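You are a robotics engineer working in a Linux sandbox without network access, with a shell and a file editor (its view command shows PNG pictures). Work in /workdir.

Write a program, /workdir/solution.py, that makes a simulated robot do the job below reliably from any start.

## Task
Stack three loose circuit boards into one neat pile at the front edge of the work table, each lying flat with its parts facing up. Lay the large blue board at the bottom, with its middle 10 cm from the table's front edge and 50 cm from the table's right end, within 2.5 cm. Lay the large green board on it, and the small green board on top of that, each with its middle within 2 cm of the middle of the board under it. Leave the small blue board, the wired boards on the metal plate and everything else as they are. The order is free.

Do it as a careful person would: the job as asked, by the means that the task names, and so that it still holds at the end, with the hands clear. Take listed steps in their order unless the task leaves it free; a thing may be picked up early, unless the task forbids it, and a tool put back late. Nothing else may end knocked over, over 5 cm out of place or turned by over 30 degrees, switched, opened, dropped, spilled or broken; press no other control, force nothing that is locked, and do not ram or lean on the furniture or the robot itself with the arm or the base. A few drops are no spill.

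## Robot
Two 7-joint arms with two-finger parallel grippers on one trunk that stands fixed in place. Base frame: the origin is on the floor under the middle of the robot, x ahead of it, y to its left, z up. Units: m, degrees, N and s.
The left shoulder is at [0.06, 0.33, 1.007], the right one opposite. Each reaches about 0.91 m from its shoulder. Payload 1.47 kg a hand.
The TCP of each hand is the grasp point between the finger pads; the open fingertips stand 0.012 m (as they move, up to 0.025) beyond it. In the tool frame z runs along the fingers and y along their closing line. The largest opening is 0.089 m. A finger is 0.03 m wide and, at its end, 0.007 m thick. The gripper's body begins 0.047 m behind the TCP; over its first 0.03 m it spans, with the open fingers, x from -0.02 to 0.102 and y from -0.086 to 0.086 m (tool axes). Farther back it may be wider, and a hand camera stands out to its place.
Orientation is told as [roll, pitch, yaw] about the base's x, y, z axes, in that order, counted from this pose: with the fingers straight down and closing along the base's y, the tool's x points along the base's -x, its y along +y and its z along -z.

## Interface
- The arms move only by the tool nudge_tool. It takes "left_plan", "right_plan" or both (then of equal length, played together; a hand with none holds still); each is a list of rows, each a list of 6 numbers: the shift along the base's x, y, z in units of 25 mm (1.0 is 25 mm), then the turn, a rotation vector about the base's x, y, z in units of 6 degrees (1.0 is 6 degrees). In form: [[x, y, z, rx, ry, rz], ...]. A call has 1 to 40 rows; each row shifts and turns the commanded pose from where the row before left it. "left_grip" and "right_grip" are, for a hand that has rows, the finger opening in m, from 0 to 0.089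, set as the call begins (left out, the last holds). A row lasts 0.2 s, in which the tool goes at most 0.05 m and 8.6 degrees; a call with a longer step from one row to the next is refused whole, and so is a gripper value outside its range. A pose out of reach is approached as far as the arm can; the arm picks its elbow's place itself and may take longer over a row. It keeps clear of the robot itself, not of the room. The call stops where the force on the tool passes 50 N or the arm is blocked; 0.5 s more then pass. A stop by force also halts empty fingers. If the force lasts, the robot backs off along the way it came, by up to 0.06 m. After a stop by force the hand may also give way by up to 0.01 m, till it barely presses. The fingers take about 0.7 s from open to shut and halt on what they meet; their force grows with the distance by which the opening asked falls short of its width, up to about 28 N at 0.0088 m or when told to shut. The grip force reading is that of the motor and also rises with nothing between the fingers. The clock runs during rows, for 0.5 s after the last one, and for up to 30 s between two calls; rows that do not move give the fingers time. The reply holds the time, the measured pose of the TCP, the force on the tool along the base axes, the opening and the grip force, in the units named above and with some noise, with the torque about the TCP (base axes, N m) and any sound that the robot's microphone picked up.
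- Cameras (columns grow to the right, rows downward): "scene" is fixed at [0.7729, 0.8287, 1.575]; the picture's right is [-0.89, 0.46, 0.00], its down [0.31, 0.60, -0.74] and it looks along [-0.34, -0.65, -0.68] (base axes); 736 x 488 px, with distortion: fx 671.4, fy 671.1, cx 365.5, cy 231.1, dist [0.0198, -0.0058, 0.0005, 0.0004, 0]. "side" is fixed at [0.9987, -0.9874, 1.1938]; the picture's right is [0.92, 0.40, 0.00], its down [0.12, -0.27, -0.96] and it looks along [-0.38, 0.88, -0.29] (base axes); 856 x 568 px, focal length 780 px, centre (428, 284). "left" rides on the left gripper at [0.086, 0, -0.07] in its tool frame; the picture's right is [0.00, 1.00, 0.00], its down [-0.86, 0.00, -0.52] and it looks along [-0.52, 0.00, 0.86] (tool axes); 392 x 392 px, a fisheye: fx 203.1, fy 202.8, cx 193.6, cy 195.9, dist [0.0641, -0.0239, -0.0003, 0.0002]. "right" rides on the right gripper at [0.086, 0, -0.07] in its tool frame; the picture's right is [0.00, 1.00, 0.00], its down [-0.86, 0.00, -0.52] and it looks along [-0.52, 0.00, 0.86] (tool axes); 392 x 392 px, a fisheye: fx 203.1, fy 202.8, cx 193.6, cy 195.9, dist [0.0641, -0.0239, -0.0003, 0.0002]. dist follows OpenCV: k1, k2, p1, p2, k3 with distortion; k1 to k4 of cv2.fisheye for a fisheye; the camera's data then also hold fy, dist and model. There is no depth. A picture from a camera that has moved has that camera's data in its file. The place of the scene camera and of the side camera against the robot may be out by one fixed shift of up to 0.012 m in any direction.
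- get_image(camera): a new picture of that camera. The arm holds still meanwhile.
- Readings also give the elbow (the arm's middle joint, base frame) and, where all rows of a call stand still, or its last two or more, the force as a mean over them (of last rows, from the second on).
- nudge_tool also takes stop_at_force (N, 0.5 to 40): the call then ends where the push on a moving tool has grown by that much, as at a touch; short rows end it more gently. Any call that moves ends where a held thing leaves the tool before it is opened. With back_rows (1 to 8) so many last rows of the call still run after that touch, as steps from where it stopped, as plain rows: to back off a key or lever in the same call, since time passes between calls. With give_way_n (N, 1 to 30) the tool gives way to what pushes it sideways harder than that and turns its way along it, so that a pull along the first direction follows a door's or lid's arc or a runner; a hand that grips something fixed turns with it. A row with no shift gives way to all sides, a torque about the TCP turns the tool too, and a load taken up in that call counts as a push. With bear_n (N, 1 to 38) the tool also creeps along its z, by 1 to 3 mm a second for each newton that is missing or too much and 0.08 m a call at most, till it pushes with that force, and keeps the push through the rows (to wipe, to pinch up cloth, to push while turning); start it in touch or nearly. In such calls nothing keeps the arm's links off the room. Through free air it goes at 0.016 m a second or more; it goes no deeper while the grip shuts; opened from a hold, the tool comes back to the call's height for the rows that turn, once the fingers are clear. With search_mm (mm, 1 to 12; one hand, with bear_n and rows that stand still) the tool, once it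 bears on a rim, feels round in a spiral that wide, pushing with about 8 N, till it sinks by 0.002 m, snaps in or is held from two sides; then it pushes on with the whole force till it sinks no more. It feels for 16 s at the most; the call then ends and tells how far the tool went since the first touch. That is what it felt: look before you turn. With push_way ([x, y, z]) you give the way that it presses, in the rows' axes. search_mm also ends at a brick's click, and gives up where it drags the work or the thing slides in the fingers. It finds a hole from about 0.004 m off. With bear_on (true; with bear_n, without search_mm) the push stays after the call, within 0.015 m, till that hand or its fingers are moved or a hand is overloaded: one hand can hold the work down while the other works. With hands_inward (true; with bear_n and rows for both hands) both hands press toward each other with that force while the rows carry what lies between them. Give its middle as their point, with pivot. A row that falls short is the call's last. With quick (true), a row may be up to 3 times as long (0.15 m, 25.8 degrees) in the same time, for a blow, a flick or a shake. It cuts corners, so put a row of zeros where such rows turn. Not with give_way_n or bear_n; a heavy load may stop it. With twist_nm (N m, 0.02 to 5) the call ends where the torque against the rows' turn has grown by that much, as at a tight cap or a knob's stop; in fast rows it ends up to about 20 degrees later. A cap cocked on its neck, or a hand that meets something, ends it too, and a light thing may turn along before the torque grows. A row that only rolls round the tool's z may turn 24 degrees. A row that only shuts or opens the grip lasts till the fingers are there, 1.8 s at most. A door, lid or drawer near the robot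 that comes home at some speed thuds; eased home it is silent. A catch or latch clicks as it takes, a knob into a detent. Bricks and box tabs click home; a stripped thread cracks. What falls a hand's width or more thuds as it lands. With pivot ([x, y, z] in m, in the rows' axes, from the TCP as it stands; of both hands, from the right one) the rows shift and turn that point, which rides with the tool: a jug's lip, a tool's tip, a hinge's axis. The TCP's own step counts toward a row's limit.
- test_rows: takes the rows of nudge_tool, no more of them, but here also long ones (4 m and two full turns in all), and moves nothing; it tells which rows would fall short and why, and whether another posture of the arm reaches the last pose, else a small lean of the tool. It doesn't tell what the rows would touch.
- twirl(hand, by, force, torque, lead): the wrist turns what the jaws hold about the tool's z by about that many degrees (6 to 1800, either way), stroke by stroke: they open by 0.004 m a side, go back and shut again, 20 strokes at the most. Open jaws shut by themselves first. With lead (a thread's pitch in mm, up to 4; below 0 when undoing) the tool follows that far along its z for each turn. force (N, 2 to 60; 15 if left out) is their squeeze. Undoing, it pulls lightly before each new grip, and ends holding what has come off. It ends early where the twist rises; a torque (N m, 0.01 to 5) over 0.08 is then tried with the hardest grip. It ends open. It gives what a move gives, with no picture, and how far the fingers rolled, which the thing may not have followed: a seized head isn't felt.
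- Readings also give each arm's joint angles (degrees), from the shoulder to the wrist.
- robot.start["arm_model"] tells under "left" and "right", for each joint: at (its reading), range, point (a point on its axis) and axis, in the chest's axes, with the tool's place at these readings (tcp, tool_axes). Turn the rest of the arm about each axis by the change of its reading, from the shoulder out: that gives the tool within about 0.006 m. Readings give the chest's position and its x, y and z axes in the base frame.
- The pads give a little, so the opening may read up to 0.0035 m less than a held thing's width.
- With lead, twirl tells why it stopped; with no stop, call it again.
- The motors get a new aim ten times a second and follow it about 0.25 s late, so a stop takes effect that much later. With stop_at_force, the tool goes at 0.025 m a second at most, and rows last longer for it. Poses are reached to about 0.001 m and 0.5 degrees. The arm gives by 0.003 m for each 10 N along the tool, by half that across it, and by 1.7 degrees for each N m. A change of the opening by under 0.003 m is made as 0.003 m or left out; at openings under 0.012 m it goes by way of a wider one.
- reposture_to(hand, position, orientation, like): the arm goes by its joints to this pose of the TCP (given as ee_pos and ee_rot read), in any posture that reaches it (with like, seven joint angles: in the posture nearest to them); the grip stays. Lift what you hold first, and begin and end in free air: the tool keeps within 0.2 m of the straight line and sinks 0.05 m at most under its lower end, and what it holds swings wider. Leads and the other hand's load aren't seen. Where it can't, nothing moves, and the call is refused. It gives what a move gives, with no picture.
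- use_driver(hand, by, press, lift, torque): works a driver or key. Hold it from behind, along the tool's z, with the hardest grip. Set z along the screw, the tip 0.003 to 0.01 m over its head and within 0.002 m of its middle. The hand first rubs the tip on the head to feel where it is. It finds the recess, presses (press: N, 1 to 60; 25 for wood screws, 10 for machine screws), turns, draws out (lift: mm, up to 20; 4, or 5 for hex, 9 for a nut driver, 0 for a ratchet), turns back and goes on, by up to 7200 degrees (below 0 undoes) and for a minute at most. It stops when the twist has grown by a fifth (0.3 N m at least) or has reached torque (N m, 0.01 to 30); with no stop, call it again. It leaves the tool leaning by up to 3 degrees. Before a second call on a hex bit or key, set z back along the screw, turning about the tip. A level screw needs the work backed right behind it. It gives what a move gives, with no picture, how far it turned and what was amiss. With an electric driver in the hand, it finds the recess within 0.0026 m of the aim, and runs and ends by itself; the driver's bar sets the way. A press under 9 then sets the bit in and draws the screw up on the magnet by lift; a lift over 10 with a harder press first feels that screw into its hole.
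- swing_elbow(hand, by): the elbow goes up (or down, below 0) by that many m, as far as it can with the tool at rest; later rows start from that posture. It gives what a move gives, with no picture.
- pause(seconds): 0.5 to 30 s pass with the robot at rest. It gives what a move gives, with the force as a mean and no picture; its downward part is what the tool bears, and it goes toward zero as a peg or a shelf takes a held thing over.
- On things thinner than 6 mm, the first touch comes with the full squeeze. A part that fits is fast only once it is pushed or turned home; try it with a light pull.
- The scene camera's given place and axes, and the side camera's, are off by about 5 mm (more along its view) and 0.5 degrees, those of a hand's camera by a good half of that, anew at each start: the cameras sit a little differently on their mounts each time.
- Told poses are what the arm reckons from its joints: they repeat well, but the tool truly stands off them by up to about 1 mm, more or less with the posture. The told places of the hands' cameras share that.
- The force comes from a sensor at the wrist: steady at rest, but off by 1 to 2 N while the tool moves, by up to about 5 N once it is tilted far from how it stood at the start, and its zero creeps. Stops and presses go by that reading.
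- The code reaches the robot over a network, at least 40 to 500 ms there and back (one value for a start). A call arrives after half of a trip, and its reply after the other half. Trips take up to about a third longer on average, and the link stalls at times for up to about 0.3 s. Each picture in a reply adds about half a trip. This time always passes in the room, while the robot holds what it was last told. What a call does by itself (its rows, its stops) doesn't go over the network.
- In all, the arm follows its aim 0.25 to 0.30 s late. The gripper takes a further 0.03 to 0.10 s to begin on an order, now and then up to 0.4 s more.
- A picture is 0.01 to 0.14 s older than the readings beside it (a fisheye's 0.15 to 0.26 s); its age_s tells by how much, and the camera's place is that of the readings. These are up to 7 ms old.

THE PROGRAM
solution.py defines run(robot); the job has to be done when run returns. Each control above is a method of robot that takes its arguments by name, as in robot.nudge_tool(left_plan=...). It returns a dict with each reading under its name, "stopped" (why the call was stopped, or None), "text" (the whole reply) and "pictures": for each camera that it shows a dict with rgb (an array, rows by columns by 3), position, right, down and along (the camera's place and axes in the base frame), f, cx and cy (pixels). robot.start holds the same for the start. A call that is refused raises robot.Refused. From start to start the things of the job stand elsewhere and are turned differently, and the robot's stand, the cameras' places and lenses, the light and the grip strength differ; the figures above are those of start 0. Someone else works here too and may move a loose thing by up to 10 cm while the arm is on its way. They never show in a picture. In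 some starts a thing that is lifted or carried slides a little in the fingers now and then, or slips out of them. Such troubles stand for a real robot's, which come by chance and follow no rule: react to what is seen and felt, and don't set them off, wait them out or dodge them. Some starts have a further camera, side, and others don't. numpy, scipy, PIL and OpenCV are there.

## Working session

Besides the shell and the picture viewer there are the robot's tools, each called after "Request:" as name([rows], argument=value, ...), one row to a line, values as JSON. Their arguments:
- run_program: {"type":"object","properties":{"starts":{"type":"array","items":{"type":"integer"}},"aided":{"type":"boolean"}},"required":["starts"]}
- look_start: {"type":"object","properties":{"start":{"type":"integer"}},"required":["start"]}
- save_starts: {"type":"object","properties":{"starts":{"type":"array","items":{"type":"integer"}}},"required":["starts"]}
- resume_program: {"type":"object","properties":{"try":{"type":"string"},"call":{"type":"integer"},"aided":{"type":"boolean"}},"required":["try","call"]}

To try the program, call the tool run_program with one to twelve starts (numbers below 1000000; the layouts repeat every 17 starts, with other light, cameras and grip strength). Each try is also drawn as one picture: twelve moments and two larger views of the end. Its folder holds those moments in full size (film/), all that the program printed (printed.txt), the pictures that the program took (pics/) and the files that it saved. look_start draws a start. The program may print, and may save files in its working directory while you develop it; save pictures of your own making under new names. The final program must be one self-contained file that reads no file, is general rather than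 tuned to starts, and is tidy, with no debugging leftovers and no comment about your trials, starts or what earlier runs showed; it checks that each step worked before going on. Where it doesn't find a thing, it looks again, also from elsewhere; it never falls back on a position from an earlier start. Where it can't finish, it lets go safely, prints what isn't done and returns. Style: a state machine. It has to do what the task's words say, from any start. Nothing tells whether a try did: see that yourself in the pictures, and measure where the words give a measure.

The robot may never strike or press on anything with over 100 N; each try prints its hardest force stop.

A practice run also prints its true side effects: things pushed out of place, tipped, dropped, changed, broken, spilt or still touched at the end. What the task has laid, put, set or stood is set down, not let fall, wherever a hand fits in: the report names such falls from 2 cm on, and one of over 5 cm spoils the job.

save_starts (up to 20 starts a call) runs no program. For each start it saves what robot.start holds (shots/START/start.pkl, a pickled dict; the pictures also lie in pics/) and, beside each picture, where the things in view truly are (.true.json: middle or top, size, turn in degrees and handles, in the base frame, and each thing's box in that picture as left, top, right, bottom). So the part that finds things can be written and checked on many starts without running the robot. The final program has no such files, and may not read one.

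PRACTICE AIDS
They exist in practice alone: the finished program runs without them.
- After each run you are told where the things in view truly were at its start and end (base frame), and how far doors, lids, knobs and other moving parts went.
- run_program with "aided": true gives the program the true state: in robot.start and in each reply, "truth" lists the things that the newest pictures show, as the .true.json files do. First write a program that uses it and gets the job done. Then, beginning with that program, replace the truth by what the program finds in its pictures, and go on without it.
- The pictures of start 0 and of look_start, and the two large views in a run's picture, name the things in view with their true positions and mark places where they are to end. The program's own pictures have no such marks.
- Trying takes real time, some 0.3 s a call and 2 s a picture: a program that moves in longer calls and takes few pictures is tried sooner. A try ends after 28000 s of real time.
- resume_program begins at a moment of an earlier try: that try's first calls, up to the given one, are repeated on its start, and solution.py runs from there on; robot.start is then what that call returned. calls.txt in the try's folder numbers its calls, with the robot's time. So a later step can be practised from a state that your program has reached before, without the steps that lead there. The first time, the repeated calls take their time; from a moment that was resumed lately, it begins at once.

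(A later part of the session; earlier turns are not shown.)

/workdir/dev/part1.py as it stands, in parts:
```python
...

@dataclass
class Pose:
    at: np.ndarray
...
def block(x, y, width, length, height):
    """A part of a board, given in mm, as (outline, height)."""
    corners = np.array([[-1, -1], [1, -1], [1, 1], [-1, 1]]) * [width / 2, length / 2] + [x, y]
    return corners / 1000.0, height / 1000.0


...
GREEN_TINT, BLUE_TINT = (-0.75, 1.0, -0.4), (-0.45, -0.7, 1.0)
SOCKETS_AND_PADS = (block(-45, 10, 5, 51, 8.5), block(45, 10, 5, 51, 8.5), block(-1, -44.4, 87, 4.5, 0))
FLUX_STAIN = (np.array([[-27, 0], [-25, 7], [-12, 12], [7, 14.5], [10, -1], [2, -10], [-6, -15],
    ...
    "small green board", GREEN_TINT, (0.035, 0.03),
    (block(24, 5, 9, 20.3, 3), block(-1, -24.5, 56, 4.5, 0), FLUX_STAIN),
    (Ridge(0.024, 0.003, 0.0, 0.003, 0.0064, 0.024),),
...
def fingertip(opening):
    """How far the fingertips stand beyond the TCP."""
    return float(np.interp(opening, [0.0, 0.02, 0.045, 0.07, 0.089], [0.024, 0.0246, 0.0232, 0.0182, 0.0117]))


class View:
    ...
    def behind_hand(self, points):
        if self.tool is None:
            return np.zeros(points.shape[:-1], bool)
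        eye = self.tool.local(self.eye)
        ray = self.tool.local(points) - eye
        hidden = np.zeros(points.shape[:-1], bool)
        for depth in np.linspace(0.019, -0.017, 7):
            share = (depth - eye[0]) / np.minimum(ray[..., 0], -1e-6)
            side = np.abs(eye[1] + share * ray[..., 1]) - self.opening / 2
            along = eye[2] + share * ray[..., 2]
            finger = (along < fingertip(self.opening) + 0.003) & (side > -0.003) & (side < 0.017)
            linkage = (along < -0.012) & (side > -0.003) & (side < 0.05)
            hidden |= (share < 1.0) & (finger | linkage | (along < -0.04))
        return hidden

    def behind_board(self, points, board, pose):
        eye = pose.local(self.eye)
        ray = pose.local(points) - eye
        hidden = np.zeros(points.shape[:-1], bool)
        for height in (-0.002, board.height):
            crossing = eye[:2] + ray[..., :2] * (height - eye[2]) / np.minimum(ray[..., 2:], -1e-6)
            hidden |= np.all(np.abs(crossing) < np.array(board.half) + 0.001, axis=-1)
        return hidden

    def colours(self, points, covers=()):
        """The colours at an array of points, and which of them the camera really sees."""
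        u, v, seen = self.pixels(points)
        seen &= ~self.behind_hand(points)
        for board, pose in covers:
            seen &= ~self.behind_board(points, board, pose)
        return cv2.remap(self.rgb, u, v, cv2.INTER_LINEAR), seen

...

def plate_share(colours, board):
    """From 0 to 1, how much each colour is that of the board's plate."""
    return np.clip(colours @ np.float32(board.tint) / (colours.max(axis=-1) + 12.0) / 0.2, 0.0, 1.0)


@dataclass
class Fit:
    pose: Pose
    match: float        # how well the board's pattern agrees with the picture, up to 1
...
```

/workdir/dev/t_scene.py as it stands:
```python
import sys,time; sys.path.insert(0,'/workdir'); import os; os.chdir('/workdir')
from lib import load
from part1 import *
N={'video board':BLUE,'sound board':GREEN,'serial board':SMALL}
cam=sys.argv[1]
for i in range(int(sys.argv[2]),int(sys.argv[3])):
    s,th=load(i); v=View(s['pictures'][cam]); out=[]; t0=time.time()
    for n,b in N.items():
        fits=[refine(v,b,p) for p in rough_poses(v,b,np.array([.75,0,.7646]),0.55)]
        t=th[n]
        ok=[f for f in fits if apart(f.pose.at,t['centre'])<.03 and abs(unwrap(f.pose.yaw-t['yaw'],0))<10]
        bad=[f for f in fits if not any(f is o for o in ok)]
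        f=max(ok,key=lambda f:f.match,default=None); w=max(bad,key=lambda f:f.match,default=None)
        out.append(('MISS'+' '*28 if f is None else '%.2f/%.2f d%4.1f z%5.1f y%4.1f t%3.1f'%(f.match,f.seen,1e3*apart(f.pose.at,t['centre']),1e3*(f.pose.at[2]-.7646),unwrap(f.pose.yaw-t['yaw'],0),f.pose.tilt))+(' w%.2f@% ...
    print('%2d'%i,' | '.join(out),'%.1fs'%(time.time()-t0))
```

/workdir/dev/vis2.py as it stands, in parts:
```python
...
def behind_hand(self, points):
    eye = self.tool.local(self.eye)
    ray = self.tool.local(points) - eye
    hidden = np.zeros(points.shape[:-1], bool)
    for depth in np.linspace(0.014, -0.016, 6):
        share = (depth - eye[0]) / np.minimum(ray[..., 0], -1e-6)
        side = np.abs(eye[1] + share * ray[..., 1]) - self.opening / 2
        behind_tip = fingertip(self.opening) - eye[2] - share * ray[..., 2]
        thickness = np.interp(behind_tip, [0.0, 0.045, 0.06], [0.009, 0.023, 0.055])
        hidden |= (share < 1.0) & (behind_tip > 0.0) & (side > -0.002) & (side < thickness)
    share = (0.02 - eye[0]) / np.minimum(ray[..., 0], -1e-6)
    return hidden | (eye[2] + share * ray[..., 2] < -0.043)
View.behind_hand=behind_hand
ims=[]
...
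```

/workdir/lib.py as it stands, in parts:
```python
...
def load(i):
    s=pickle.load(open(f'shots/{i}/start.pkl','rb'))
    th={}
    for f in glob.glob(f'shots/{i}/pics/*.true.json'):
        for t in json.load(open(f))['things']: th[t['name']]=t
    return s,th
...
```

View /workdir/pics/o.png

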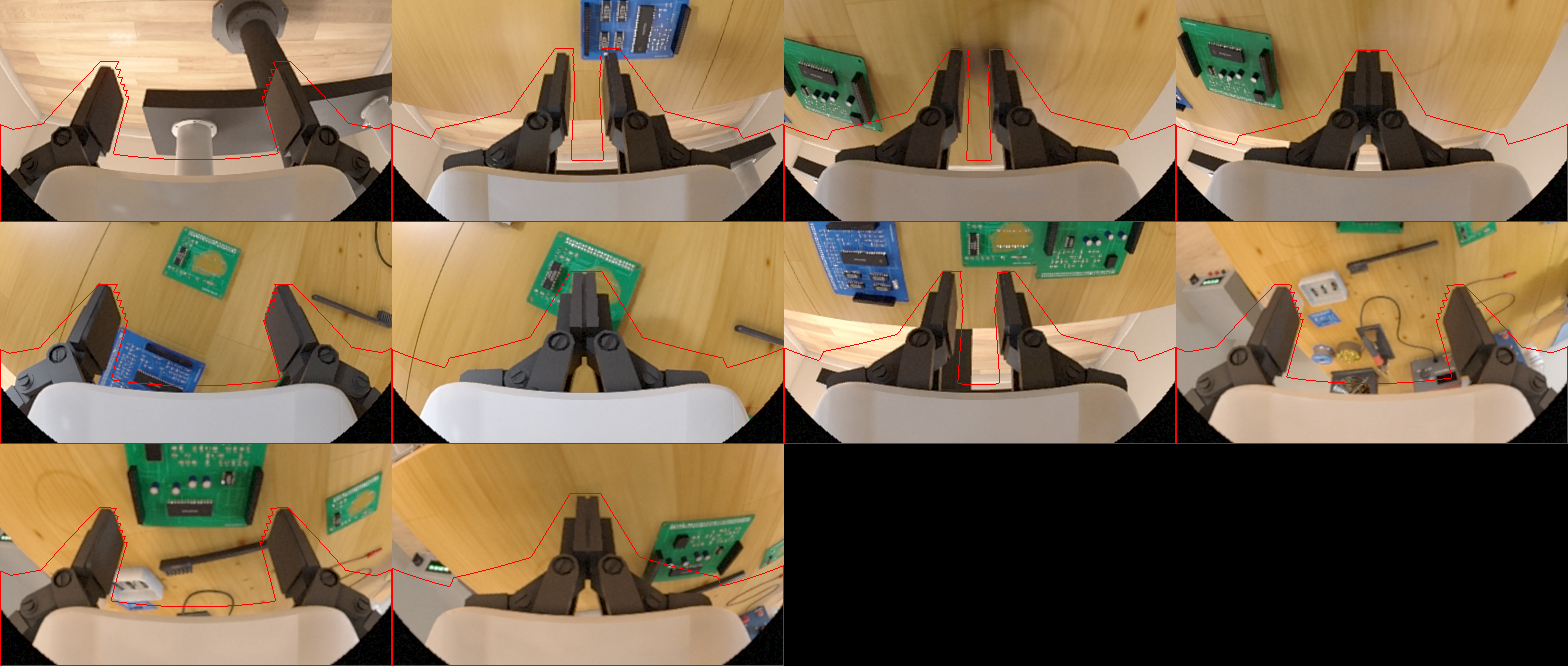

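```bash
cd /workdir; python - <<'EOF'
s=open('dev/part1.py').read()
a=s.index("        for depth in np.linspace(0.019"); b=s.index("    def behind_board")
s=s[:a]+'''        for depth in np.linspace(0.014, -0.016, 6):
            share = (depth - eye[0]) / np.minimum(ray[..., 0], -1e-6)
            side = np.abs(eye[1] + share * ray[..., 1]) - self.opening / 2
            behind_tip = fingertip(self.opening) - eye[2] - share * ray[..., 2]
            thickness = np.interp(behind_tip, [0.0, 0.055, 0.07], [0.008, 0.02, 0.05])
            hidden |= (share < 1.0) & (behind_tip > 0.0) & (side > -0.002) & (side < thickness)
        return hidden | (eye[2] + (0.02 - eye[0]) * ray[..., 2] / np.minimum(ray[..., 0], -1e-6) < -0.043)

'''+s[b:]
s=s.replace("SOCKETS_AND_PADS = (block(-45, 10, 5, 51, 8.5), block(45, 10, 5, 51, 8.5), block(-1, -44.4, 87, 4.5, 0))","SOCKETS = (block(-45, 10, 5, 51, 8.5), block(45, 10, 5, 51, 8.5))").replace("SOCKETS_AND_PADS","SOCKETS").replace("block(-1, -24.5, 56, 4.5, 0), ","")
a=s.index("def plate_share"); b=s.index("@dataclass\nclass Fit")
s=s[:a]+'''def plate_share(colours, board):
    """From 0 to 1, how much each colour of a map is that of the board's plate, in light or shade."""
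    tinted = np.maximum(colours @ np.float32(board.tint), 0.0)
    nearby = cv2.blur(cv2.dilate(cv2.blur(tinted, (3, 3)), np.ones((13, 13))), (7, 7))
    return np.clip(tinted / np.maximum(0.75 * nearby, 0.15 * (colours.max(axis=-1) + 25.0)), 0.0, 1.0)


'''+s[b:]
open('dev/part1.py','w').write(s)
EOF
cd dev; (python t_hand.py 'runs/003_start14/p*.pkl' > /tmp/a.txt &  python t_scene.py scene 0 57 > /tmp/b.txt; wait); cat /tmp/a.txt /tmp/b.txt
```

```text
p01_left_home                                                           |                                                  |                                                  0.0s
p02_right_home                                                          |                                                  |                                                  0.0s
p03_left_video_hover   0.85/0.95 d-1.3  0.3 z -0.3 y-0.0 t0.7 w0.47/1.00 |                                                  |                                                  0.1s
p04_left_video_down    0.84/0.77 d-1.9  0.4 z -0.1 y-0.0 t0.4 w0.50/0.96 |                                                  |                                                  0.1s
p05_left_video_closed  0.84/0.64 d-1.7 -0.0 z  0.2 y-0.3 t0.2 w0.49/0.97 |                                                  |                                                  0.2s
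p06_left_video_lifted  0.85/0.64 d-1.8 -0.2 z  0.4 y 0.2 t0.3 w0.53/0.85 |                                                  |                                                  0.1s
p07_left_video_over    0.84/0.65 d-0.0 -1.4 z  0.4 y-0.6 t0.5 w0.52/0.91 |                                                  | 0.86/0.41 d-2.6 -0.9 z  0.3 y-0.5 t0.2 w0.61/0.45 0.2s
p08_left_video_set     0.84/0.65 d-0.5 -0.4 z  0.1 y-0.2 t0.3 w0.50/1.00 |                                                  | MISS                                             0.1s
p09_left_video_free    0.82/0.79 d-0.2 -0.5 z -0.1 y-0.0 t0.4 w0.51/1.00 |                                                  | MISS                                             0.2s
p10_left_video_after   0.85/0.98 d-0.2 -0.1 z -0.2 y 0.0 t0.5 w0.50/1.00 |                                                  | 0.86/0.99 d 1.4 -1.8 z -1.6 y-0.2 t0.8 w0.59/1.00 0.2s
p11_right_sound_hover                                                   | 0.90/0.94 d 0.7  1.6 z -0.9 y-0.3 t0.6 w0.38/0.81 |                                                  0.1s
p12_right_sound_down                                                    | 0.76/0.92 d 3.0  1.4 z  2.0 y 0.1 t0.2 w0.52/0.88 |                                                  0.1s
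p13_right_sound_closed                                                  | 0.76/0.92 d 3.2  1.4 z  2.2 y 0.2 t0.2 w0.52/0.93 |                                                  0.1s
p14_right_sound_lifted                                                  | 0.81/1.00 d 2.8  2.4 z  1.9 y 0.1 t0.1 w0.47/1.00 |                                                  0.1s
p15_right_sound_over   0.86/0.89 d 1.3  0.9 z  1.4 y 0.4 t0.3 w0.59/0.77 | MISS                                             | MISS                                             0.2s
p16_right_sound_set    0.83/0.88 d 1.1  0.8 z  1.3 y 0.3 t0.3 w0.60/0.74 | MISS                                             | MISS                                             0.1s
p17_right_sound_free   0.83/0.83 d 1.4  0.2 z  1.1 y-0.3 t0.5 w0.54/0.63 | MISS                                             | MISS                                             0.1s
p18_right_sound_after  0.87/0.98 d 1.4  0.0 z  1.0 y-0.2 t0.3 w0.61/0.71 | MISS                                             | 0.85/0.90 d 2.2  0.9 z -0.1 y-0.3 t0.5 w0.59/0.75 0.2s
p19_right_serial_look  0.87/0.32 d 0.1  2.8 z  2.4 y-0.1 t0.3 w0.40/0.88 | MISS                                             | 0.88/1.00 d-0.2  3.0 z -2.0 y 0.0 t0.6 w0.54/1.00 0.2s
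p20_right_serial_hover MISS                                             | MISS                                             | 0.84/0.70 d-0.4  1.9 z -1.9 y 0.1 t0.6 w0.50/0.72 0.1s
p21_right_serial_touch MISS                                             | MISS                                             | 0.83/0.73 d-0.3  2.5 z  0.4 y 0.0 t0.9 w0.51/0.59 0.1s
p23_right_serial_drag  0.83/0.32 d 2.0 -3.0 z  8.2 y 0.1 t0.7 w0.38/0.95 | MISS                                             | 0.84/0.80 d 0.2  2.5 z  0.3 y 0.5 t0.8 w0.51/0.79 0.2s
p24_right_serial_drag  0.82/0.88 d-0.5  2.0 z  2.1 y 0.2 t0.4 w0.64/0.65 | 0.93/0.59 d-0.2  2.5 z  2.5 y 0.3 t1.6 w0.39/0.63 | 0.84/0.80 d 0.4  2.5 z  0.4 y 0.6 t0.7 w0.61/0.93 0.4s
p25_right_serial_drag  0.83/0.90 d-0.5  2.0 z  1.4 y 0.4 t0.4 w0.56/1.00 | 0.88/0.82 d 0.1  0.7 z  1.1 y 0.6 t0.5 w0.33/0.89 | 0.77/0.80 d 0.6  1.6 z -0.1 y 0.6 t0.6 w0.46/1.00 0.3s
p26_right_serial_look  0.84/0.99 d-0.4  2.2 z  1.9 y 0.1 t0.3 w0.54/1.00 | 0.83/0.69 d 0.1  2.1 z  0.5 y 0.4 t0.8 w0.40/0.74 | 0.78/1.00 d 0.5  2.9 z -0.4 y 0.3 t1.0 w0.61/1.00 0.3s
p27_right_serial_hover 0.79/1.00 d 1.4  2.5 z  1.0 y 0.2 t0.4 w0.56/0.83 | 0.85/1.00 d 1.7  2.4 z  1.0 y 0.3 t0.7 w0.37/0.94 | 0.80/1.00 d 1.0  2.7 z -1.1 y 0.6 t0.6 w0.61/1.00 0.3s
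p28_right_serial_down  0.79/0.92 d 0.7  2.1 z  1.5 y-0.3 t0.7 w0.51/0.65 | 0.81/0.92 d 2.5  3.2 z  2.8 y 0.4 t1.4 w0.38/0.84 | 0.76/0.74 d 3.5  0.9 z  4.1 y 0.8 t1.9 w0.52/0.87 0.3s
p29_right_serial_close 0.79/0.91 d 0.8  2.3 z  1.1 y-0.3 t0.8 w0.50/0.69 | 0.83/0.91 d 2.3  2.3 z  2.5 y-0.4 t1.3 w0.39/0.75 | 0.78/0.62 d 0.6  1.8 z  0.0 y 0.3 t0.3 w0.55/0.85 0.3s
p30_right_serial_lifte 0.79/1.00 d 1.8  2.4 z  1.0 y 0.1 t0.3 w0.46/0.93 | 0.79/1.00 d 1.7  1.2 z  0.7 y-0.3 t0.7 w0.45/0.78 | 0.79/0.62 d 1.3  2.2 z  1.1 y-0.3 t1.0 w0.46/0.74 0.3s
p31_right_serial_over  0.55/0.80 d-0.3  2.8 z  1.6 y 0.2 t0.7 w0.46/1.00 |                                                  | 0.83/0.63 d-0.4  1.8 z  1.0 y 0.1 t1.0 w0.60/0.71 0.2s
p32_right_serial_set   0.45/0.68 d-0.4  2.7 z  1.4 y 0.2 t0.1 w0.50/0.85 |                                                  | 0.83/0.63 d-0.1  1.8 z  1.9 y 0.2 t0.8 w0.61/0.69 0.2s
p33_right_serial_free  0.45/0.76 d-0.4  2.7 z  1.2 y 0.3 t0.3 w0.44/0.90 |                                                  | 0.84/0.77 d-0.2  1.9 z  1.5 y 0.4 t1.1 w0.62/0.79 0.2s
p34_right_serial_after 0.51/1.00 d-0.1  3.0 z  1.8 y 0.3 t0.4 w0.35/1.00 |                                                  | 0.88/1.00 d 0.1  2.4 z  2.7 y 0.3 t0.3 w0.56/1.00 0.2s
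 0 0.82/1.00 d13.4 z -2.2 y 0.4 t0.5 w0.55@ 79 | 0.85/1.00 d19.2 z -0.4 y 0.4 t0.2 w0.40@ 31 | 0.85/1.00 d16.8 z -0.5 y 0.3 t0.1 w0.54@ 15 0.5s
 1 0.78/1.00 d16.2 z -0.1 y 0.3 t0.1 w0.59@ 56 | 0.88/1.00 d11.1 z -2.1 y-0.5 t0.6 w0.44@742 | 0.83/1.00 d10.6 z -0.5 y-0.2 t0.3 w0.56@ 11 0.5s
 2 0.81/1.00 d11.3 z  0.3 y-0.2 t0.3 w0.51@ 75 | 0.88/1.00 d14.6 z -1.4 y-0.4 t0.6 w0.35@ 62 | 0.88/1.00 d12.6 z -1.0 y-0.9 t0.1 w0.52@ 12 0.6s
 3 0.84/1.00 d11.3 z -1.3 y 0.1 t0.7 w0.48@ 69 | 0.90/1.00 d 8.0 z -3.1 y 0.3 t0.5 w0.36@  7 | 0.86/1.00 d 8.1 z -3.9 y-0.0 t1.3 w0.53@  8 0.5s
 4 0.80/1.00 d 1.5 z  2.6 y-0.8 t0.6 w0.50@ 64 | 0.82/1.00 d 9.0 z  0.1 y-0.7 t0.3 w0.40@ 51 | 0.85/1.00 d 6.5 z -0.3 y-0.8 t0.2 w0.58@ 23 0.5s
 5 0.77/1.00 d 3.6 z  1.1 y-0.5 t0.8 w0.52@ 70 | 0.77/1.00 d 9.4 z  0.0 y-0.1 t0.1 w0.49@ 61 | 0.85/1.00 d 6.9 z -0.1 y-0.3 t0.0 w0.56@  8 0.5s
 6 0.79/1.00 d17.4 z -1.3 y 0.0 t0.7 w0.50@ 75 | 0.84/1.00 d26.1 z -0.3 y 0.7 t0.3 w0.40@ 21 | 0.78/1.00 d19.7 z -0.4 y 0.2 t0.2 w0.51@ 36 0.5s
 7 0.82/1.00 d 5.8 z -5.6 y 0.2 t0.3 w0.47@ 63 | 0.86/1.00 d12.8 z -1.7 y 0.5 t0.8 w0.41@ 52 | 0.87/1.00 d 8.0 z -4.3 y 0.2 t1.0 w0.53@  8 0.5s
 8 0.75/1.00 d 8.3 z  0.1 y 0.5 t0.2 w0.55@ 58 | 0.91/1.00 d 6.5 z -3.7 y-0.2 t0.8 w0.35@ 48 | 0.84/1.00 d 6.2 z -2.3 y 0.4 t0.7 w0.52@  6 0.5s
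 9 0.78/1.00 d12.0 z -0.8 y-0.4 t0.6 w0.55@ 56 | 0.75/1.00 d16.7 z -0.2 y-0.1 t0.2 w0.46@ 51 | 0.83/1.00 d12.1 z -0.7 y-0.6 t0.6 w0.56@ 15 0.5s
10 0.81/1.00 d12.8 z -5.9 y 0.3 t0.7 w0.56@ 70 | 0.88/1.00 d 7.7 z-16.1 y-0.4 t1.0 w0.35@ 49 | 0.85/1.00 d 7.9 z-10.3 y-0.3 t1.6 w0.56@ 18 0.5s
11 0.82/1.00 d15.8 z -1.2 y 0.2 t0.6 w0.51@ 56 | 0.83/1.00 d20.1 z -0.2 y-0.8 t0.2 w0.47@ 49 | 0.83/1.00 d16.2 z -0.4 y-0.6 t0.3 w0.54@ 15 0.5s
12 0.86/1.00 d21.7 z -1.7 y-0.4 t0.8 w0.47@ 87 | 0.85/1.00 d16.1 z -3.3 y 0.1 t1.2 w0.36@ 46 | 0.84/1.00 d14.5 z -4.3 y-0.1 t1.5 w0.52@ 14 0.7s
13 0.84/1.00 d 5.2 z -1.3 y 0.7 t0.6 w0.52@ 62 | 0.89/1.00 d 3.7 z -3.8 y 0.5 t0.2 w0.36@ 54 | 0.88/1.00 d 2.6 z -4.1 y 0.3 t0.8 w0.52@  2 0.5s
14 0.79/1.00 d21.8 z  0.2 y 0.7 t0.3 w0.55@ 51 | 0.85/1.00 d19.0 z  0.3 y 0.2 t0.5 w0.34@ 32 | 0.84/1.00 d19.2 z -0.1 y 0.3 t0.1 w0.53@ 20 0.5s
15 0.81/1.00 d12.8 z -0.8 y 0.8 t0.1 w0.51@ 72 | 0.86/1.00 d 9.9 z -0.6 y 0.6 t0.4 w0.37@ 57 | 0.84/1.00 d11.6 z -1.4 y 0.8 t0.7 w0.54@  6 0.4s
16 0.78/1.00 d 4.5 z -0.1 y 0.4 t0.1 w0.54@ 61 | 0.90/1.00 d 2.6 z -1.3 y 0.0 t0.8 w0.36@ 12 | 0.86/1.00 d 3.3 z -2.2 y 0.0 t1.1 w0.56@ 14 0.5s
17 0.86/1.00 d 4.3 z  4.0 y 0.2 t0.7 w0.51@ 63 | 0.89/1.00 d 6.2 z  3.3 y-0.1 t0.6 w0.36@ 59 | 0.89/1.00 d 4.8 z  0.8 y 0.2 t0.6 w0.57@ 11 0.5s
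18 0.77/1.00 d14.6 z -0.1 y-0.0 t0.0 w0.58@ 52 | 0.85/1.00 d12.2 z -0.8 y-0.7 t0.4 w0.35@ 29 | 0.78/1.00 d12.1 z -0.5 y-0.4 t0.4 w0.54@ 13 0.5s
19 0.80/1.00 d 6.5 z  0.0 y 0.0 t0.2 w0.52@ 59 | 0.87/1.00 d 5.5 z -0.8 y-0.1 t0.3 w0.40@ 66 | 0.88/1.00 d 5.7 z -1.4 y-0.7 t0.4 w0.59@ 21 0.5s
20 0.86/1.00 d 3.8 z -1.9 y-0.4 t0.3 w0.50@ 63 | 0.87/1.00 d 2.8 z -1.8 y-0.0 t0.3 w0.36@ 46 | 0.87/1.00 d 2.3 z -3.9 y 0.1 t1.2 w0.55@ 16 0.5s
21 0.83/1.00 d10.7 z  4.0 y-0.4 t0.9 w0.47@ 57 | 0.87/1.00 d21.0 z  0.5 y-0.3 t0.4 w0.42@ 62 | 0.85/1.00 d16.5 z  0.3 y 0.1 t0.2 w0.52@ 16 0.6s
22 0.78/1.00 d 6.4 z  0.9 y-0.2 t0.8 w0.52@ 72 | 0.81/1.00 d11.5 z  0.1 y 0.5 t0.2 w0.45@ 66 | 0.85/1.00 d 8.4 z -0.3 y-0.3 t0.1 w0.55@  7 0.5s
23 0.75/1.00 d19.7 z -0.1 y-0.5 t0.1 w0.50@ 79 | 0.88/1.00 d15.8 z -0.9 y-0.5 t0.3 w0.35@ 10 | 0.81/1.00 d16.8 z -0.7 y-0.2 t0.4 w0.56@ 17 0.5s
24 0.75/1.00 d 3.9 z -1.4 y-0.5 t0.3 w0.52@ 64 | 0.79/1.00 d 8.1 z -0.1 y-0.3 t0.1 w0.47@ 49 | 0.82/1.00 d 6.3 z -0.5 y-0.9 t0.4 w0.59@263 0.5s
25 0.80/1.00 d 6.3 z -3.4 y 0.1 t0.2 w0.51@ 67 | 0.87/1.00 d 2.9 z -1.8 y-0.4 t0.4 w0.40@ 46 | 0.88/1.00 d 6.3 z -4.1 y-0.1 t0.8 w0.59@ 17 0.4s
26 0.80/1.00 d10.7 z  0.2 y 0.1 t0.1 w0.56@ 62 | 0.88/1.00 d11.6 z -1.2 y-0.5 t0.5 w0.34@ 22 | 0.82/1.00 d10.4 z -0.5 y-0.5 t0.3 w0.55@ 26 0.5s
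27 0.84/1.00 d10.6 z  2.5 y 0.4 t0.9 w0.51@ 61 | 0.86/1.00 d13.1 z -0.0 y 0.4 t0.1 w0.41@ 16 | 0.86/1.00 d12.5 z -0.1 y-0.2 t0.1 w0.54@ 15 0.5s
28 0.84/1.00 d 8.7 z  0.2 y 0.4 t0.5 w0.52@ 62 | 0.84/1.00 d 8.9 z  0.0 y-0.1 t0.1 w0.45@ 70 | 0.82/1.00 d 8.2 z -0.0 y-0.1 t0.1 w0.56@  2 0.5s
29 0.80/1.00 d11.9 z  0.6 y-1.0 t0.5 w0.57@ 55 | 0.85/1.00 d13.4 z  0.1 y 0.3 t0.2 w0.45@ 36 | 0.86/1.00 d12.1 z -0.1 y-0.2 t0.0 w0.59@  6 0.5s
30 0.79/1.00 d 6.1 z  1.6 y 0.6 t1.1 w0.52@ 72 | 0.87/1.00 d 4.8 z  0.3 y 0.3 t0.3 w0.40@ 62 | 0.85/1.00 d 4.7 z  0.2 y 0.2 t0.2 w0.51@  4 0.5s
31 0.84/1.00 d 8.6 z  0.3 y 0.5 t0.2 w0.54@ 65 | 0.91/1.00 d 9.1 z -0.8 y 0.0 t0.3 w0.36@ 37 | 0.86/1.00 d 8.9 z -0.2 y 0.1 t0.1 w0.53@  8 0.5s
32 0.82/1.00 d 4.3 z  4.1 y-0.0 t0.9 w0.47@ 70 | 0.86/1.00 d 8.5 z -0.7 y-0.1 t0.4 w0.35@ 35 | 0.88/1.00 d 7.3 z -2.1 y-0.0 t0.7 w0.52@  7 0.5s
33 0.86/1.00 d 7.5 z -8.9 y 0.3 t0.2 w0.50@ 64 | 0.83/1.00 d22.7 z -0.5 y 0.4 t0.4 w0.42@ 56 | 0.83/1.00 d16.3 z -1.5 y-0.2 t0.9 w0.49@ 22 0.5s
34 0.83/1.00 d 5.5 z  0.3 y-0.1 t0.1 w0.51@ 59 | 0.87/1.00 d 6.4 z  0.5 y-0.1 t0.4 w0.40@ 11 | 0.86/1.00 d 6.5 z -0.9 y-0.1 t0.2 w0.52@  6 0.6s
35 0.80/1.00 d 8.5 z  0.5 y 0.5 t0.3 w0.57@ 57 | 0.90/1.00 d 9.6 z -0.2 y-0.3 t0.1 w0.34@ 48 | 0.85/1.00 d 8.7 z -0.5 y 0.1 t0.2 w0.56@ 17 0.5s
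36 0.83/1.00 d 5.1 z -3.2 y 0.2 t0.7 w0.49@ 61 | 0.89/1.00 d 0.4 z -3.0 y 0.1 t1.1 w0.35@ 41 | 0.87/1.00 d 3.2 z -5.7 y-0.5 t1.5 w0.52@  3 0.5s
37 0.82/1.00 d10.6 z -0.7 y 0.6 t0.4 w0.51@ 56 | 0.91/1.00 d10.1 z -4.2 y 0.8 t1.2 w0.34@  9 | 0.85/1.00 d11.4 z -2.3 y 0.8 t0.8 w0.53@ 11 0.5s
38 0.82/1.00 d 7.9 z -3.7 y-0.7 t0.2 w0.50@ 56 | 0.86/1.00 d 5.6 z -1.2 y-0.3 t0.2 w0.41@ 68 | 0.89/1.00 d 7.3 z -4.0 y-0.6 t0.4 w0.60@ 22 0.5s
39 0.82/1.00 d 8.2 z  0.2 y 0.4 t0.4 w0.60@ 73 | 0.90/1.00 d 5.6 z -3.9 y 0.8 t0.5 w0.34@ 47 | 0.84/1.00 d 6.4 z -0.2 y 0.7 t0.3 w0.57@ 16 0.5s
40 0.67/1.00 d20.7 z -0.1 y 0.2 t0.1 w0.57@ 46 | 0.87/1.00 d12.5 z -1.9 y 0.0 t0.9 w0.35@  5 | 0.78/1.00 d16.0 z -0.5 y 0.1 t0.3 w0.56@ 10 0.4s
41 0.77/1.00 d 5.4 z -0.1 y-0.4 t0.2 w0.59@ 57 | 0.73/1.00 d 5.0 z -0.0 y 0.1 t0.0 w0.50@ 50 | 0.81/1.00 d 4.1 z -0.2 y-0.3 t0.1 w0.59@ 12 0.5s
42 0.70/1.00 d28.9 z -0.2 y 0.7 t0.2 w0.58@ 45 | 0.87/1.00 d16.8 z -3.1 y-0.2 t1.4 w0.38@ 62 | 0.81/1.00 d20.5 z -0.4 y-0.5 t0.4 w0.55@ 27 0.5s
43 0.83/1.00 d 1.5 z  0.5 y 0.3 t0.2 w0.52@ 63 | 0.89/1.00 d 2.2 z -0.9 y-0.3 t0.3 w0.41@  9 | 0.84/1.00 d 2.5 z -1.0 y-0.1 t0.3 w0.54@ 17 0.6s
44 0.80/1.00 d23.9 z -2.6 y 0.6 t0.7 w0.54@ 46 | 0.88/1.00 d19.6 z -2.3 y 0.1 t0.3 w0.36@ 25 | 0.87/1.00 d20.8 z -2.7 y 0.3 t1.0 w0.53@ 20 0.6s
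45 0.80/1.00 d14.6 z -0.3 y 0.2 t0.0 w0.49@ 61 | 0.86/1.00 d13.5 z -0.4 y-0.7 t0.2 w0.38@ 49 | 0.83/1.00 d13.1 z -0.3 y-0.6 t0.2 w0.55@ 18 0.5s
46 0.80/1.00 d 6.6 z -0.6 y-0.6 t0.2 w0.56@ 58 | 0.84/1.00 d10.2 z -0.1 y 0.3 t0.1 w0.44@ 32 | 0.84/1.00 d 7.9 z -0.3 y-0.3 t0.2 w0.54@  8 0.5s
47 0.78/1.00 d 8.0 z -0.3 y 0.9 t0.1 w0.51@ 61 | 0.86/1.00 d 7.0 z -0.2 y 0.6 t0.1 w0.41@ 52 | 0.85/1.00 d 6.6 z -0.5 y 0.6 t0.3 w0.52@  6 0.5s
48 0.78/1.00 d 1.6 z  0.1 y-0.4 t0.0 w0.57@ 63 | 0.89/1.00 d 5.9 z -0.3 y-0.7 t0.1 w0.41@728 | 0.85/1.00 d 3.1 z -0.1 y-0.8 t0.0 w0.54@  6 0.5s
49 0.77/1.00 d 6.6 z  1.0 y 0.3 t0.5 w0.56@ 64 | 0.84/1.00 d 6.4 z  0.0 y 0.3 t0.1 w0.49@ 61 | 0.87/1.00 d 6.0 z -0.0 y-0.1 t0.2 w0.51@  5 0.5s
50 0.77/1.00 d18.4 z -2.5 y 0.7 t0.7 w0.53@ 46 | 0.83/1.00 d15.4 z -6.7 y 0.3 t0.5 w0.30@ 17 | 0.86/1.00 d16.2 z -5.7 y 0.5 t1.5 w0.56@  5 0.5s
51 0.81/1.00 d 2.2 z  1.8 y 0.3 t0.9 w0.58@643 | 0.82/1.00 d11.8 z  0.1 y 0.3 t0.2 w0.40@ 47 | 0.87/1.00 d 9.7 z -0.1 y 0.2 t0.1 w0.59@  3 0.5s
52 0.80/1.00 d 4.7 z  3.1 y 0.3 t1.6 w0.49@ 64 | 0.88/1.00 d12.7 z  0.1 y 0.0 t0.1 w0.39@ 60 | 0.87/1.00 d 9.7 z  0.2 y 0.1 t0.2 w0.56@  4 0.4s
53 0.78/1.00 d 7.6 z -1.2 y-0.5 t0.3 w0.61@655 | 0.75/1.00 d 7.0 z -0.2 y-0.8 t0.3 w0.46@ 56 | 0.81/1.00 d 5.1 z -0.2 y-0.8 t0.2 w0.58@ 12 0.5s
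54 0.83/1.00 d 8.9 z  0.9 y-0.1 t0.5 w0.51@ 60 | 0.88/1.00 d 9.6 z -0.1 y 0.3 t0.2 w0.38@ 43 | 0.87/1.00 d 8.6 z -0.2 y-0.5 t0.1 w0.56@ 22 0.5s
55 0.85/1.00 d12.7 z -2.9 y-0.3 t0.1 w0.48@ 60 | 0.89/1.00 d12.5 z -1.4 y 0.2 t0.7 w0.34@ 38 | 0.89/1.00 d11.9 z -4.5 y-0.1 t1.0 w0.53@ 11 0.4s
56 0.80/1.00 d 6.0 z  0.7 y-0.7 t0.6 w0.54@ 55 | 0.80/1.00 d 9.2 z  0.0 y 0.2 t0.1 w0.47@ 60 | 0.85/1.00 d 8.1 z -0.0 y-0.6 t0.0 w0.56@  7 0.5s
```

```bash
cd /workdir; python - <<'EOF'
from lib import *
s,th=load(0)
print([k for k in s])
for h in('left','right'):
    m=s['arm_model'][h]
    print(h, m.keys() if isinstance(m,dict) else len(m))
print(s['arm_model']['right'])
for n,t in th.items(): print(n,t.get('centre'),t.get('size'),t.get('foot_top_z'))
for i in range(17):
    s,th=load(i); print(i,s['chest position'],s['left_ee_pos'],s['left_ee_rot'][2],[round(a) for a in s['left_joint angles']],s['right_ee_pos'],s['right_ee_rot'][2],[round(a) for a in s['right_joint angles']])
EOF
head -30 runs/003_start14/printed.txt | cut -c1-200
```

```text
['stopped', 'text', 'time_s', 'left_ee_pos', 'left_ee_rot', 'left_ft_force', 'left_wrist_torque', 'left_width', 'left_gripper_force', 'left_joint angles', 'left_elbow', 'right_ee_pos', 'right_ee_rot', 'right_ft_force', 'right_wrist_torque', 'right_width', 'right_gripper_force', 'right_joint angles', 'right_elbow', 'chest position', 'chest axes', 'pictures', 'arm_model']
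left dict_keys(['at', 'range', 'point', 'axis', 'slides', 'tcp', 'tool_axes'])
right dict_keys(['at', 'range', 'point', 'axis', 'slides', 'tcp', 'tool_axes'])
{'at': [81.86, -29.64, -47.78, 119.2, -21.77, 82.31, -138.78], 'range': [[-175.0, 175.0], [-116.0, 118.0], [-175.0, 175.0], [-3.0, 181.0], [-175.0, 175.0], [-95.0, 178.0], [-175.0, 175.0]], 'point': [[0.06, -0.33, 0.0], [0.06, -0.33, 0.0], [0.0395, -0.4734, 0.2547], [0.0823, -0.4486, 0.2721], [0.364, -0.2405, 0.2976], [0.364, -0.2405, 0.2976], [0.4213, -0.1906, 0.2006]], 'axis': [[0.0, 0.0, 1.0], [-0.9899, 0.1415, 0.0], [-0.07, -0.4895, 0.8692], [-0.5741, 0.7323, 0.3662], [0.7463, 0.652, -0.134], [-0.6581, 0.7529, -0.0014], [0.0008, -0.0012, -1.0]], 'slides': [False, False, False, False, False, False, False], 'tcp': [0.4214, -0.1908, 0.0508], 'tool_axes': [[-1.0, 0.0011, -0.0008], [0.0011, 1.0, -0.0012], [0.0008, -0.0012, -1.0]]}
video board [0.716, 0.29, 0.767] [0.1, 0.099, 0.013] [0.76, 0.773]
work table [0.994, 0.4, 0.38] [1.7, 0.888, 0.76] [0.0, 0.76]
sound board [0.722, -0.168, 0.767] [0.1, 0.099, 0.013] [0.76, 0.773]
serial board [0.8, -0.02, 0.764] [0.07, 0.06, 0.007] [0.76, 0.767]
0 [-0.0, 0.0001, 1.007] [0.336, 0.6207, 0.985] 0.0 [-43, -14, -3, 128, -1, 65, 134] [0.4214, -0.1909, 1.0579] -0.1 [82, -30, -48, 119, -22, 82, -139]
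1 [-0.0001, -0.0001, 1.007] [0.4408, 0.6781, 1.0185] 0.1 [-39, 7, -3, 100, 0, 73, 137] [0.4346, -0.1598, 1.0146] 0.0 [83, -22, -51, 122, -17, 73, -141]
2 [0.0001, 0.0, 1.007] [0.4569, 0.6605, 1.0283] 0.0 [-27, 8, -14, 98, 2, 75, 139] [0.4214, -0.2579, 1.0153] 0.0 [88, -48, -56, 127, -38, 86, -133]
3 [-0.0001, 0.0, 1.007] [0.6064, 0.1373, 0.9652] 0.0 [-23, 32, 56, 88, -27, 74, -144] [0.5194, -0.3397, 0.9546] 0.0 [93, -33, -82, 118, -35, 70, -154]
4 [-0.0, 0.0, 1.0071] [0.4689, 0.6443, 1.0186] -0.5 [-35, 7, -3, 100, 0, 73, 142] [0.4951, -0.2591, 0.9533] 0.0 [92, -22, -75, 123, -24, 64, -152]
5 [0.0, -0.0001, 1.0069] [0.4772, 0.6337, 1.0239] 0.0 [-24, 8, -13, 99, 2, 74, 143] [0.5965, -0.283, 0.983] 0.0 [-57, 40, 83, 96, -40, 81, -148]
6 [0.0001, -0.0002, 1.007] [0.4576, 0.6587, 0.9801] 0.0 [-36, 8, -4, 105, 1, 67, 140] [0.4982, -0.3069, 0.9568] -0.2 [88, -28, -76, 123, -30, 68, -153]
7 [0.0, 0.0002, 1.0069] [0.4391, 0.1458, 1.0536] -0.1 [40, -12, -13, 115, -3, 77, -152] [0.5946, -0.2613, 0.9627] -0.1 [-54, 42, 82, 98, -42, 79, -145]
8 [-0.0001, 0.0001, 1.0068] [0.4325, 0.1645, 1.0534] 0.0 [40, -14, -14, 117, -4, 77, -153] [0.4393, -0.1459, 1.0151] 0.0 [83, -18, -51, 120, -15, 72, -142]
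9 [0.0002, -0.0, 1.0068] [0.4489, 0.6695, 1.0153] 0.0 [-38, 8, -3, 100, 0, 73, 138] [0.5704, -0.3337, 1.006] -0.1 [110, -41, -88, 100, -41, 84, -152]
10 [-0.0001, 0.0002, 1.0071] [0.4732, 0.2465, 0.9693] -0.1 [89, -29, -68, 125, -28, 69, -146] [0.446, -0.1241, 0.9833] 0.0 [40, -7, -11, 122, -2, 65, -151]
11 [0.0, 0.0001, 1.0069] [0.3478, 0.6085, 1.0563] 0.0 [-53, -16, 8, 118, 2, 77, 134] [0.4361, -0.1545, 1.0192] 0.0 [83, -20, -51, 121, -16, 73, -141]
12 [0.0001, 0.0, 1.0071] [0.4402, 0.68, 0.9881] -0.1 [-39, 8, -4, 104, 1, 68, 137] [0.4377, -0.1504, 1.0088] 0.0 [83, -19, -51, 122, -16, 71, -141]
13 [-0.0001, -0.0001, 1.007] [0.4382, 0.1485, 1.0283] 0.0 [40, -12, -13, 119, -3, 72, -152] [0.4063, -0.2217, 1.057] -0.1 [78, -36, -45, 123, -25, 84, -139]
14 [-0.0, 0.0001, 1.007] [0.4452, 0.6737, 1.0175] -0.1 [-39, 8, -3, 100, 0, 73, 138] [0.4186, -0.1974, 1.0483] -0.1 [81, -31, -48, 122, -23, 81, -138]
15 [0.0, -0.0, 1.0069] [0.336, 0.6204, 1.0382] 0.0 [-55, -15, 8, 121, 2, 74, 132] [0.4369, -0.1536, 1.0379] 0.0 [83, -20, -50, 118, -16, 76, -141]
16 [-0.0, 0.0001, 1.007] [0.4924, 0.2065, 0.9648] 0.0 [107, -34, -78, 119, -36, 72, -136] [0.4297, -0.1723, 1.0091] 0.0 [82, -25, -51, 124, -20, 73, -140]
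5.3 l [0.5  0.33 0.98] 0.425 -> [0.5003, 0.3307, 0.9806] [-0.4, 0.1, 179.8] F [0.0, 0.4, 0.0] w 0.089 0.0 q [-12, -6, 12, 121, 1, 65, -1] 
  pic 1 home []
11.0 r [ 0.5  -0.33  0.98] 0.425 -> [0.4996, -0.3306, 0.9792] [0.1, -0.3, -179.8] F [0.0, 0.2, 0.0] w 0.089 0.0 q [45, -8, -43, 121, -6, 65, 5] 
  pic 2 home []
video board (np.float64(80.22030280280832), 0.045, 0.002, 0.008, np.float64(177.0), array([0.76235786, 0.266043  , 0.7925    ]))
14.4 l [0.7624 0.266  0.8525] 0.636 -> [0.7637, 0.2663, 0.8537] [0.4, 0.2, 177.3] F [-0.3, -0.1, -0.2] w 0.0195 0.1 q [0, 60, 12, 45, -11, 76, 6] 
  pic 3 video_hover [('vid', [0.762, 0.221, 0.767], 87.0, 0, [0.76, 0.773])]
15.9 l [0.7624 0.266  0.8075] 0.631 -> [0.7621, 0.2665, 0.8082] [0.0, -0.2, 176.8] F [-0.2, 0.0, 0.1] w 0.0195 0.0 q [0, 62, 12, 49, -11, 70, 6] 
18.7 l [0.7624 0.266  0.7925] 0.63 -> [0.7618, 0.2653, 0.7917] [0.0, -0.1, 176.8] F [0.6, 0.5, 0.8] w 0.0195 0.0 q [0, 62, 12, 50, -11, 68, 6] 
  pic 4 video_down [('vid', [0.762, 0.22, 0.767], 87.0, 0, [0.76, 0.773])]
20.1 l None  -> [0.7607, 0.2633, 0.7916] [-0.3, 0.1, 176.8] F [0.2, -0.7, 2.8] w 0.0051 19.2 q [0, 62, 12, 52, -11, 67, 7] 
  pic 5 video_closed [('vid', [0.761, 0.219, 0.767], 87.0, 0, [0.76, 0.774])]
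21.8 l [0.7624 0.266  0.8075] 0.631 -> [0.7634, 0.2672, 0.8061] [0.0, -0.1, 177.3] F [0.1, 0.1, -0.9] w 0.0051 19.5 q [0, 62, 12, 49, -11, 70, 6] 
  pic 6 video_lifted [('vid', [0.764, 0.223, 0.782], 87.0, 1, [0.775, 0.79])]
25.3 l [ 0.655  -0.002   0.8075] 0.607 -> [0.6551, -0.0014, 0.8081] [0.1, 0.3, -90.3] F [0.5, 0.2, -0.5] w 0.0051 19.7 q [31, 53, -4, 64, 3, 63, 118] 
  pic 7 video_over [('vid', [0.7, 0.001, 0.783], 180.0, 1, [0.776, 0.79])]
29.9 l [ 0.655  -0.002   0.7875] 0.606 -> [0.6548, -0.0017, 0.7916] [0.1, 0.2, -90.0] F [0.4, -0.1, 0.6] w 0.0051 19.4 q [31, 54, -4, 65, 3, 61, 118] stopped in row 18 (left hand): the force on the to
  pic 8 video_set [('vid', [0.7, 0.001, 0.767], -180.0, 0, [0.76, 0.774])]
31.3 l None  -> [0.6547, -0.0018, 0.7917] [0.1, 0.2, -90.0] F [0.1, -0.2, 0.7] w 0.0198 0.1 q [31, 54, -4, 65, 3, 61, 118] 
  pic 9 video_free [('vid', [0.701, 0.001, 0.767], -180.0, 0, [0.76, 0.773])]
33.7 l [ 0.655  -0.002   0.8575] 0.613 -> [0.6558, -0.0017, 0.8562] [0.0, -0.3, -90.0] F [-0.2, 0.2, 0.2] w 0.0198 0.0 q [31, 50, -4, 62, 3, 68, 118] 
  pic 10 video_after [('vid', [0.701, 0.001, 0.767], -180.0, 0, [0.76, 0.773])]
37.9 l [0.5  0.33 0.95] 0.411 -> [0.4998, 0.3295, 0.951] [0.2, -0.2, 179.8] F [-0.7, -0.3, 0.1] w 0.0883 0.1 q [5, -4, -5, 125, 0, 60, 0] 
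sound board (np.float64(40.43726974756659), 0.045, 0.002, 0.004, np.float64(177.0), array([ 0.76764214, -0.313043  ,  0.7885    ]))
40.3 r [ 0.7676 -0.313   0.8485] 0.638 -> [0.7682, -0.313, 0.8495] [-0.2, 0.0, 177.1] F [0.7, 0.5, 0.6] w 0.0157 0.0 q [12, 64, -30, 42, 27, 78, -4] 
  pic 11 sound_hover [('sou', [0.768, -0.268, 0.767], -93.0, 0, [0.76, 0.773])]
41.8 r [ 0.7676 -0.313   0.8035] 0.633 -> [0.766, -0.3136, 0.8029] [0.3, -0.1, 177.0] F [0.2, 0.1, 0.1] w 0.0157 0.2 q [14, 65, -29, 48, 27, 72, -5] 
43.5 r [ 0.7676 -0.313   0.7885] 0.632 -> [0.768, -0.3129, 0.7885] [-0.1, 0.3, 177.0] F [0.1, -0.2, 0.0] w 0.0157 0.2 q [14, 66, -28, 48, 28, 70, -5] 
  pic 12 sound_down [('sou', [0.739, -0.18, 0.767], -103.0, 0, [0.76, 0.773])]
45.0 r None  -> [0.7679, -0.3131, 0.7886] [-0.1, 0.3, 177.0] F [0.0, 0.0, -0.1] w 0.0 17.4 q [14, 66, -28, 48, 28, 70, -5] 
```

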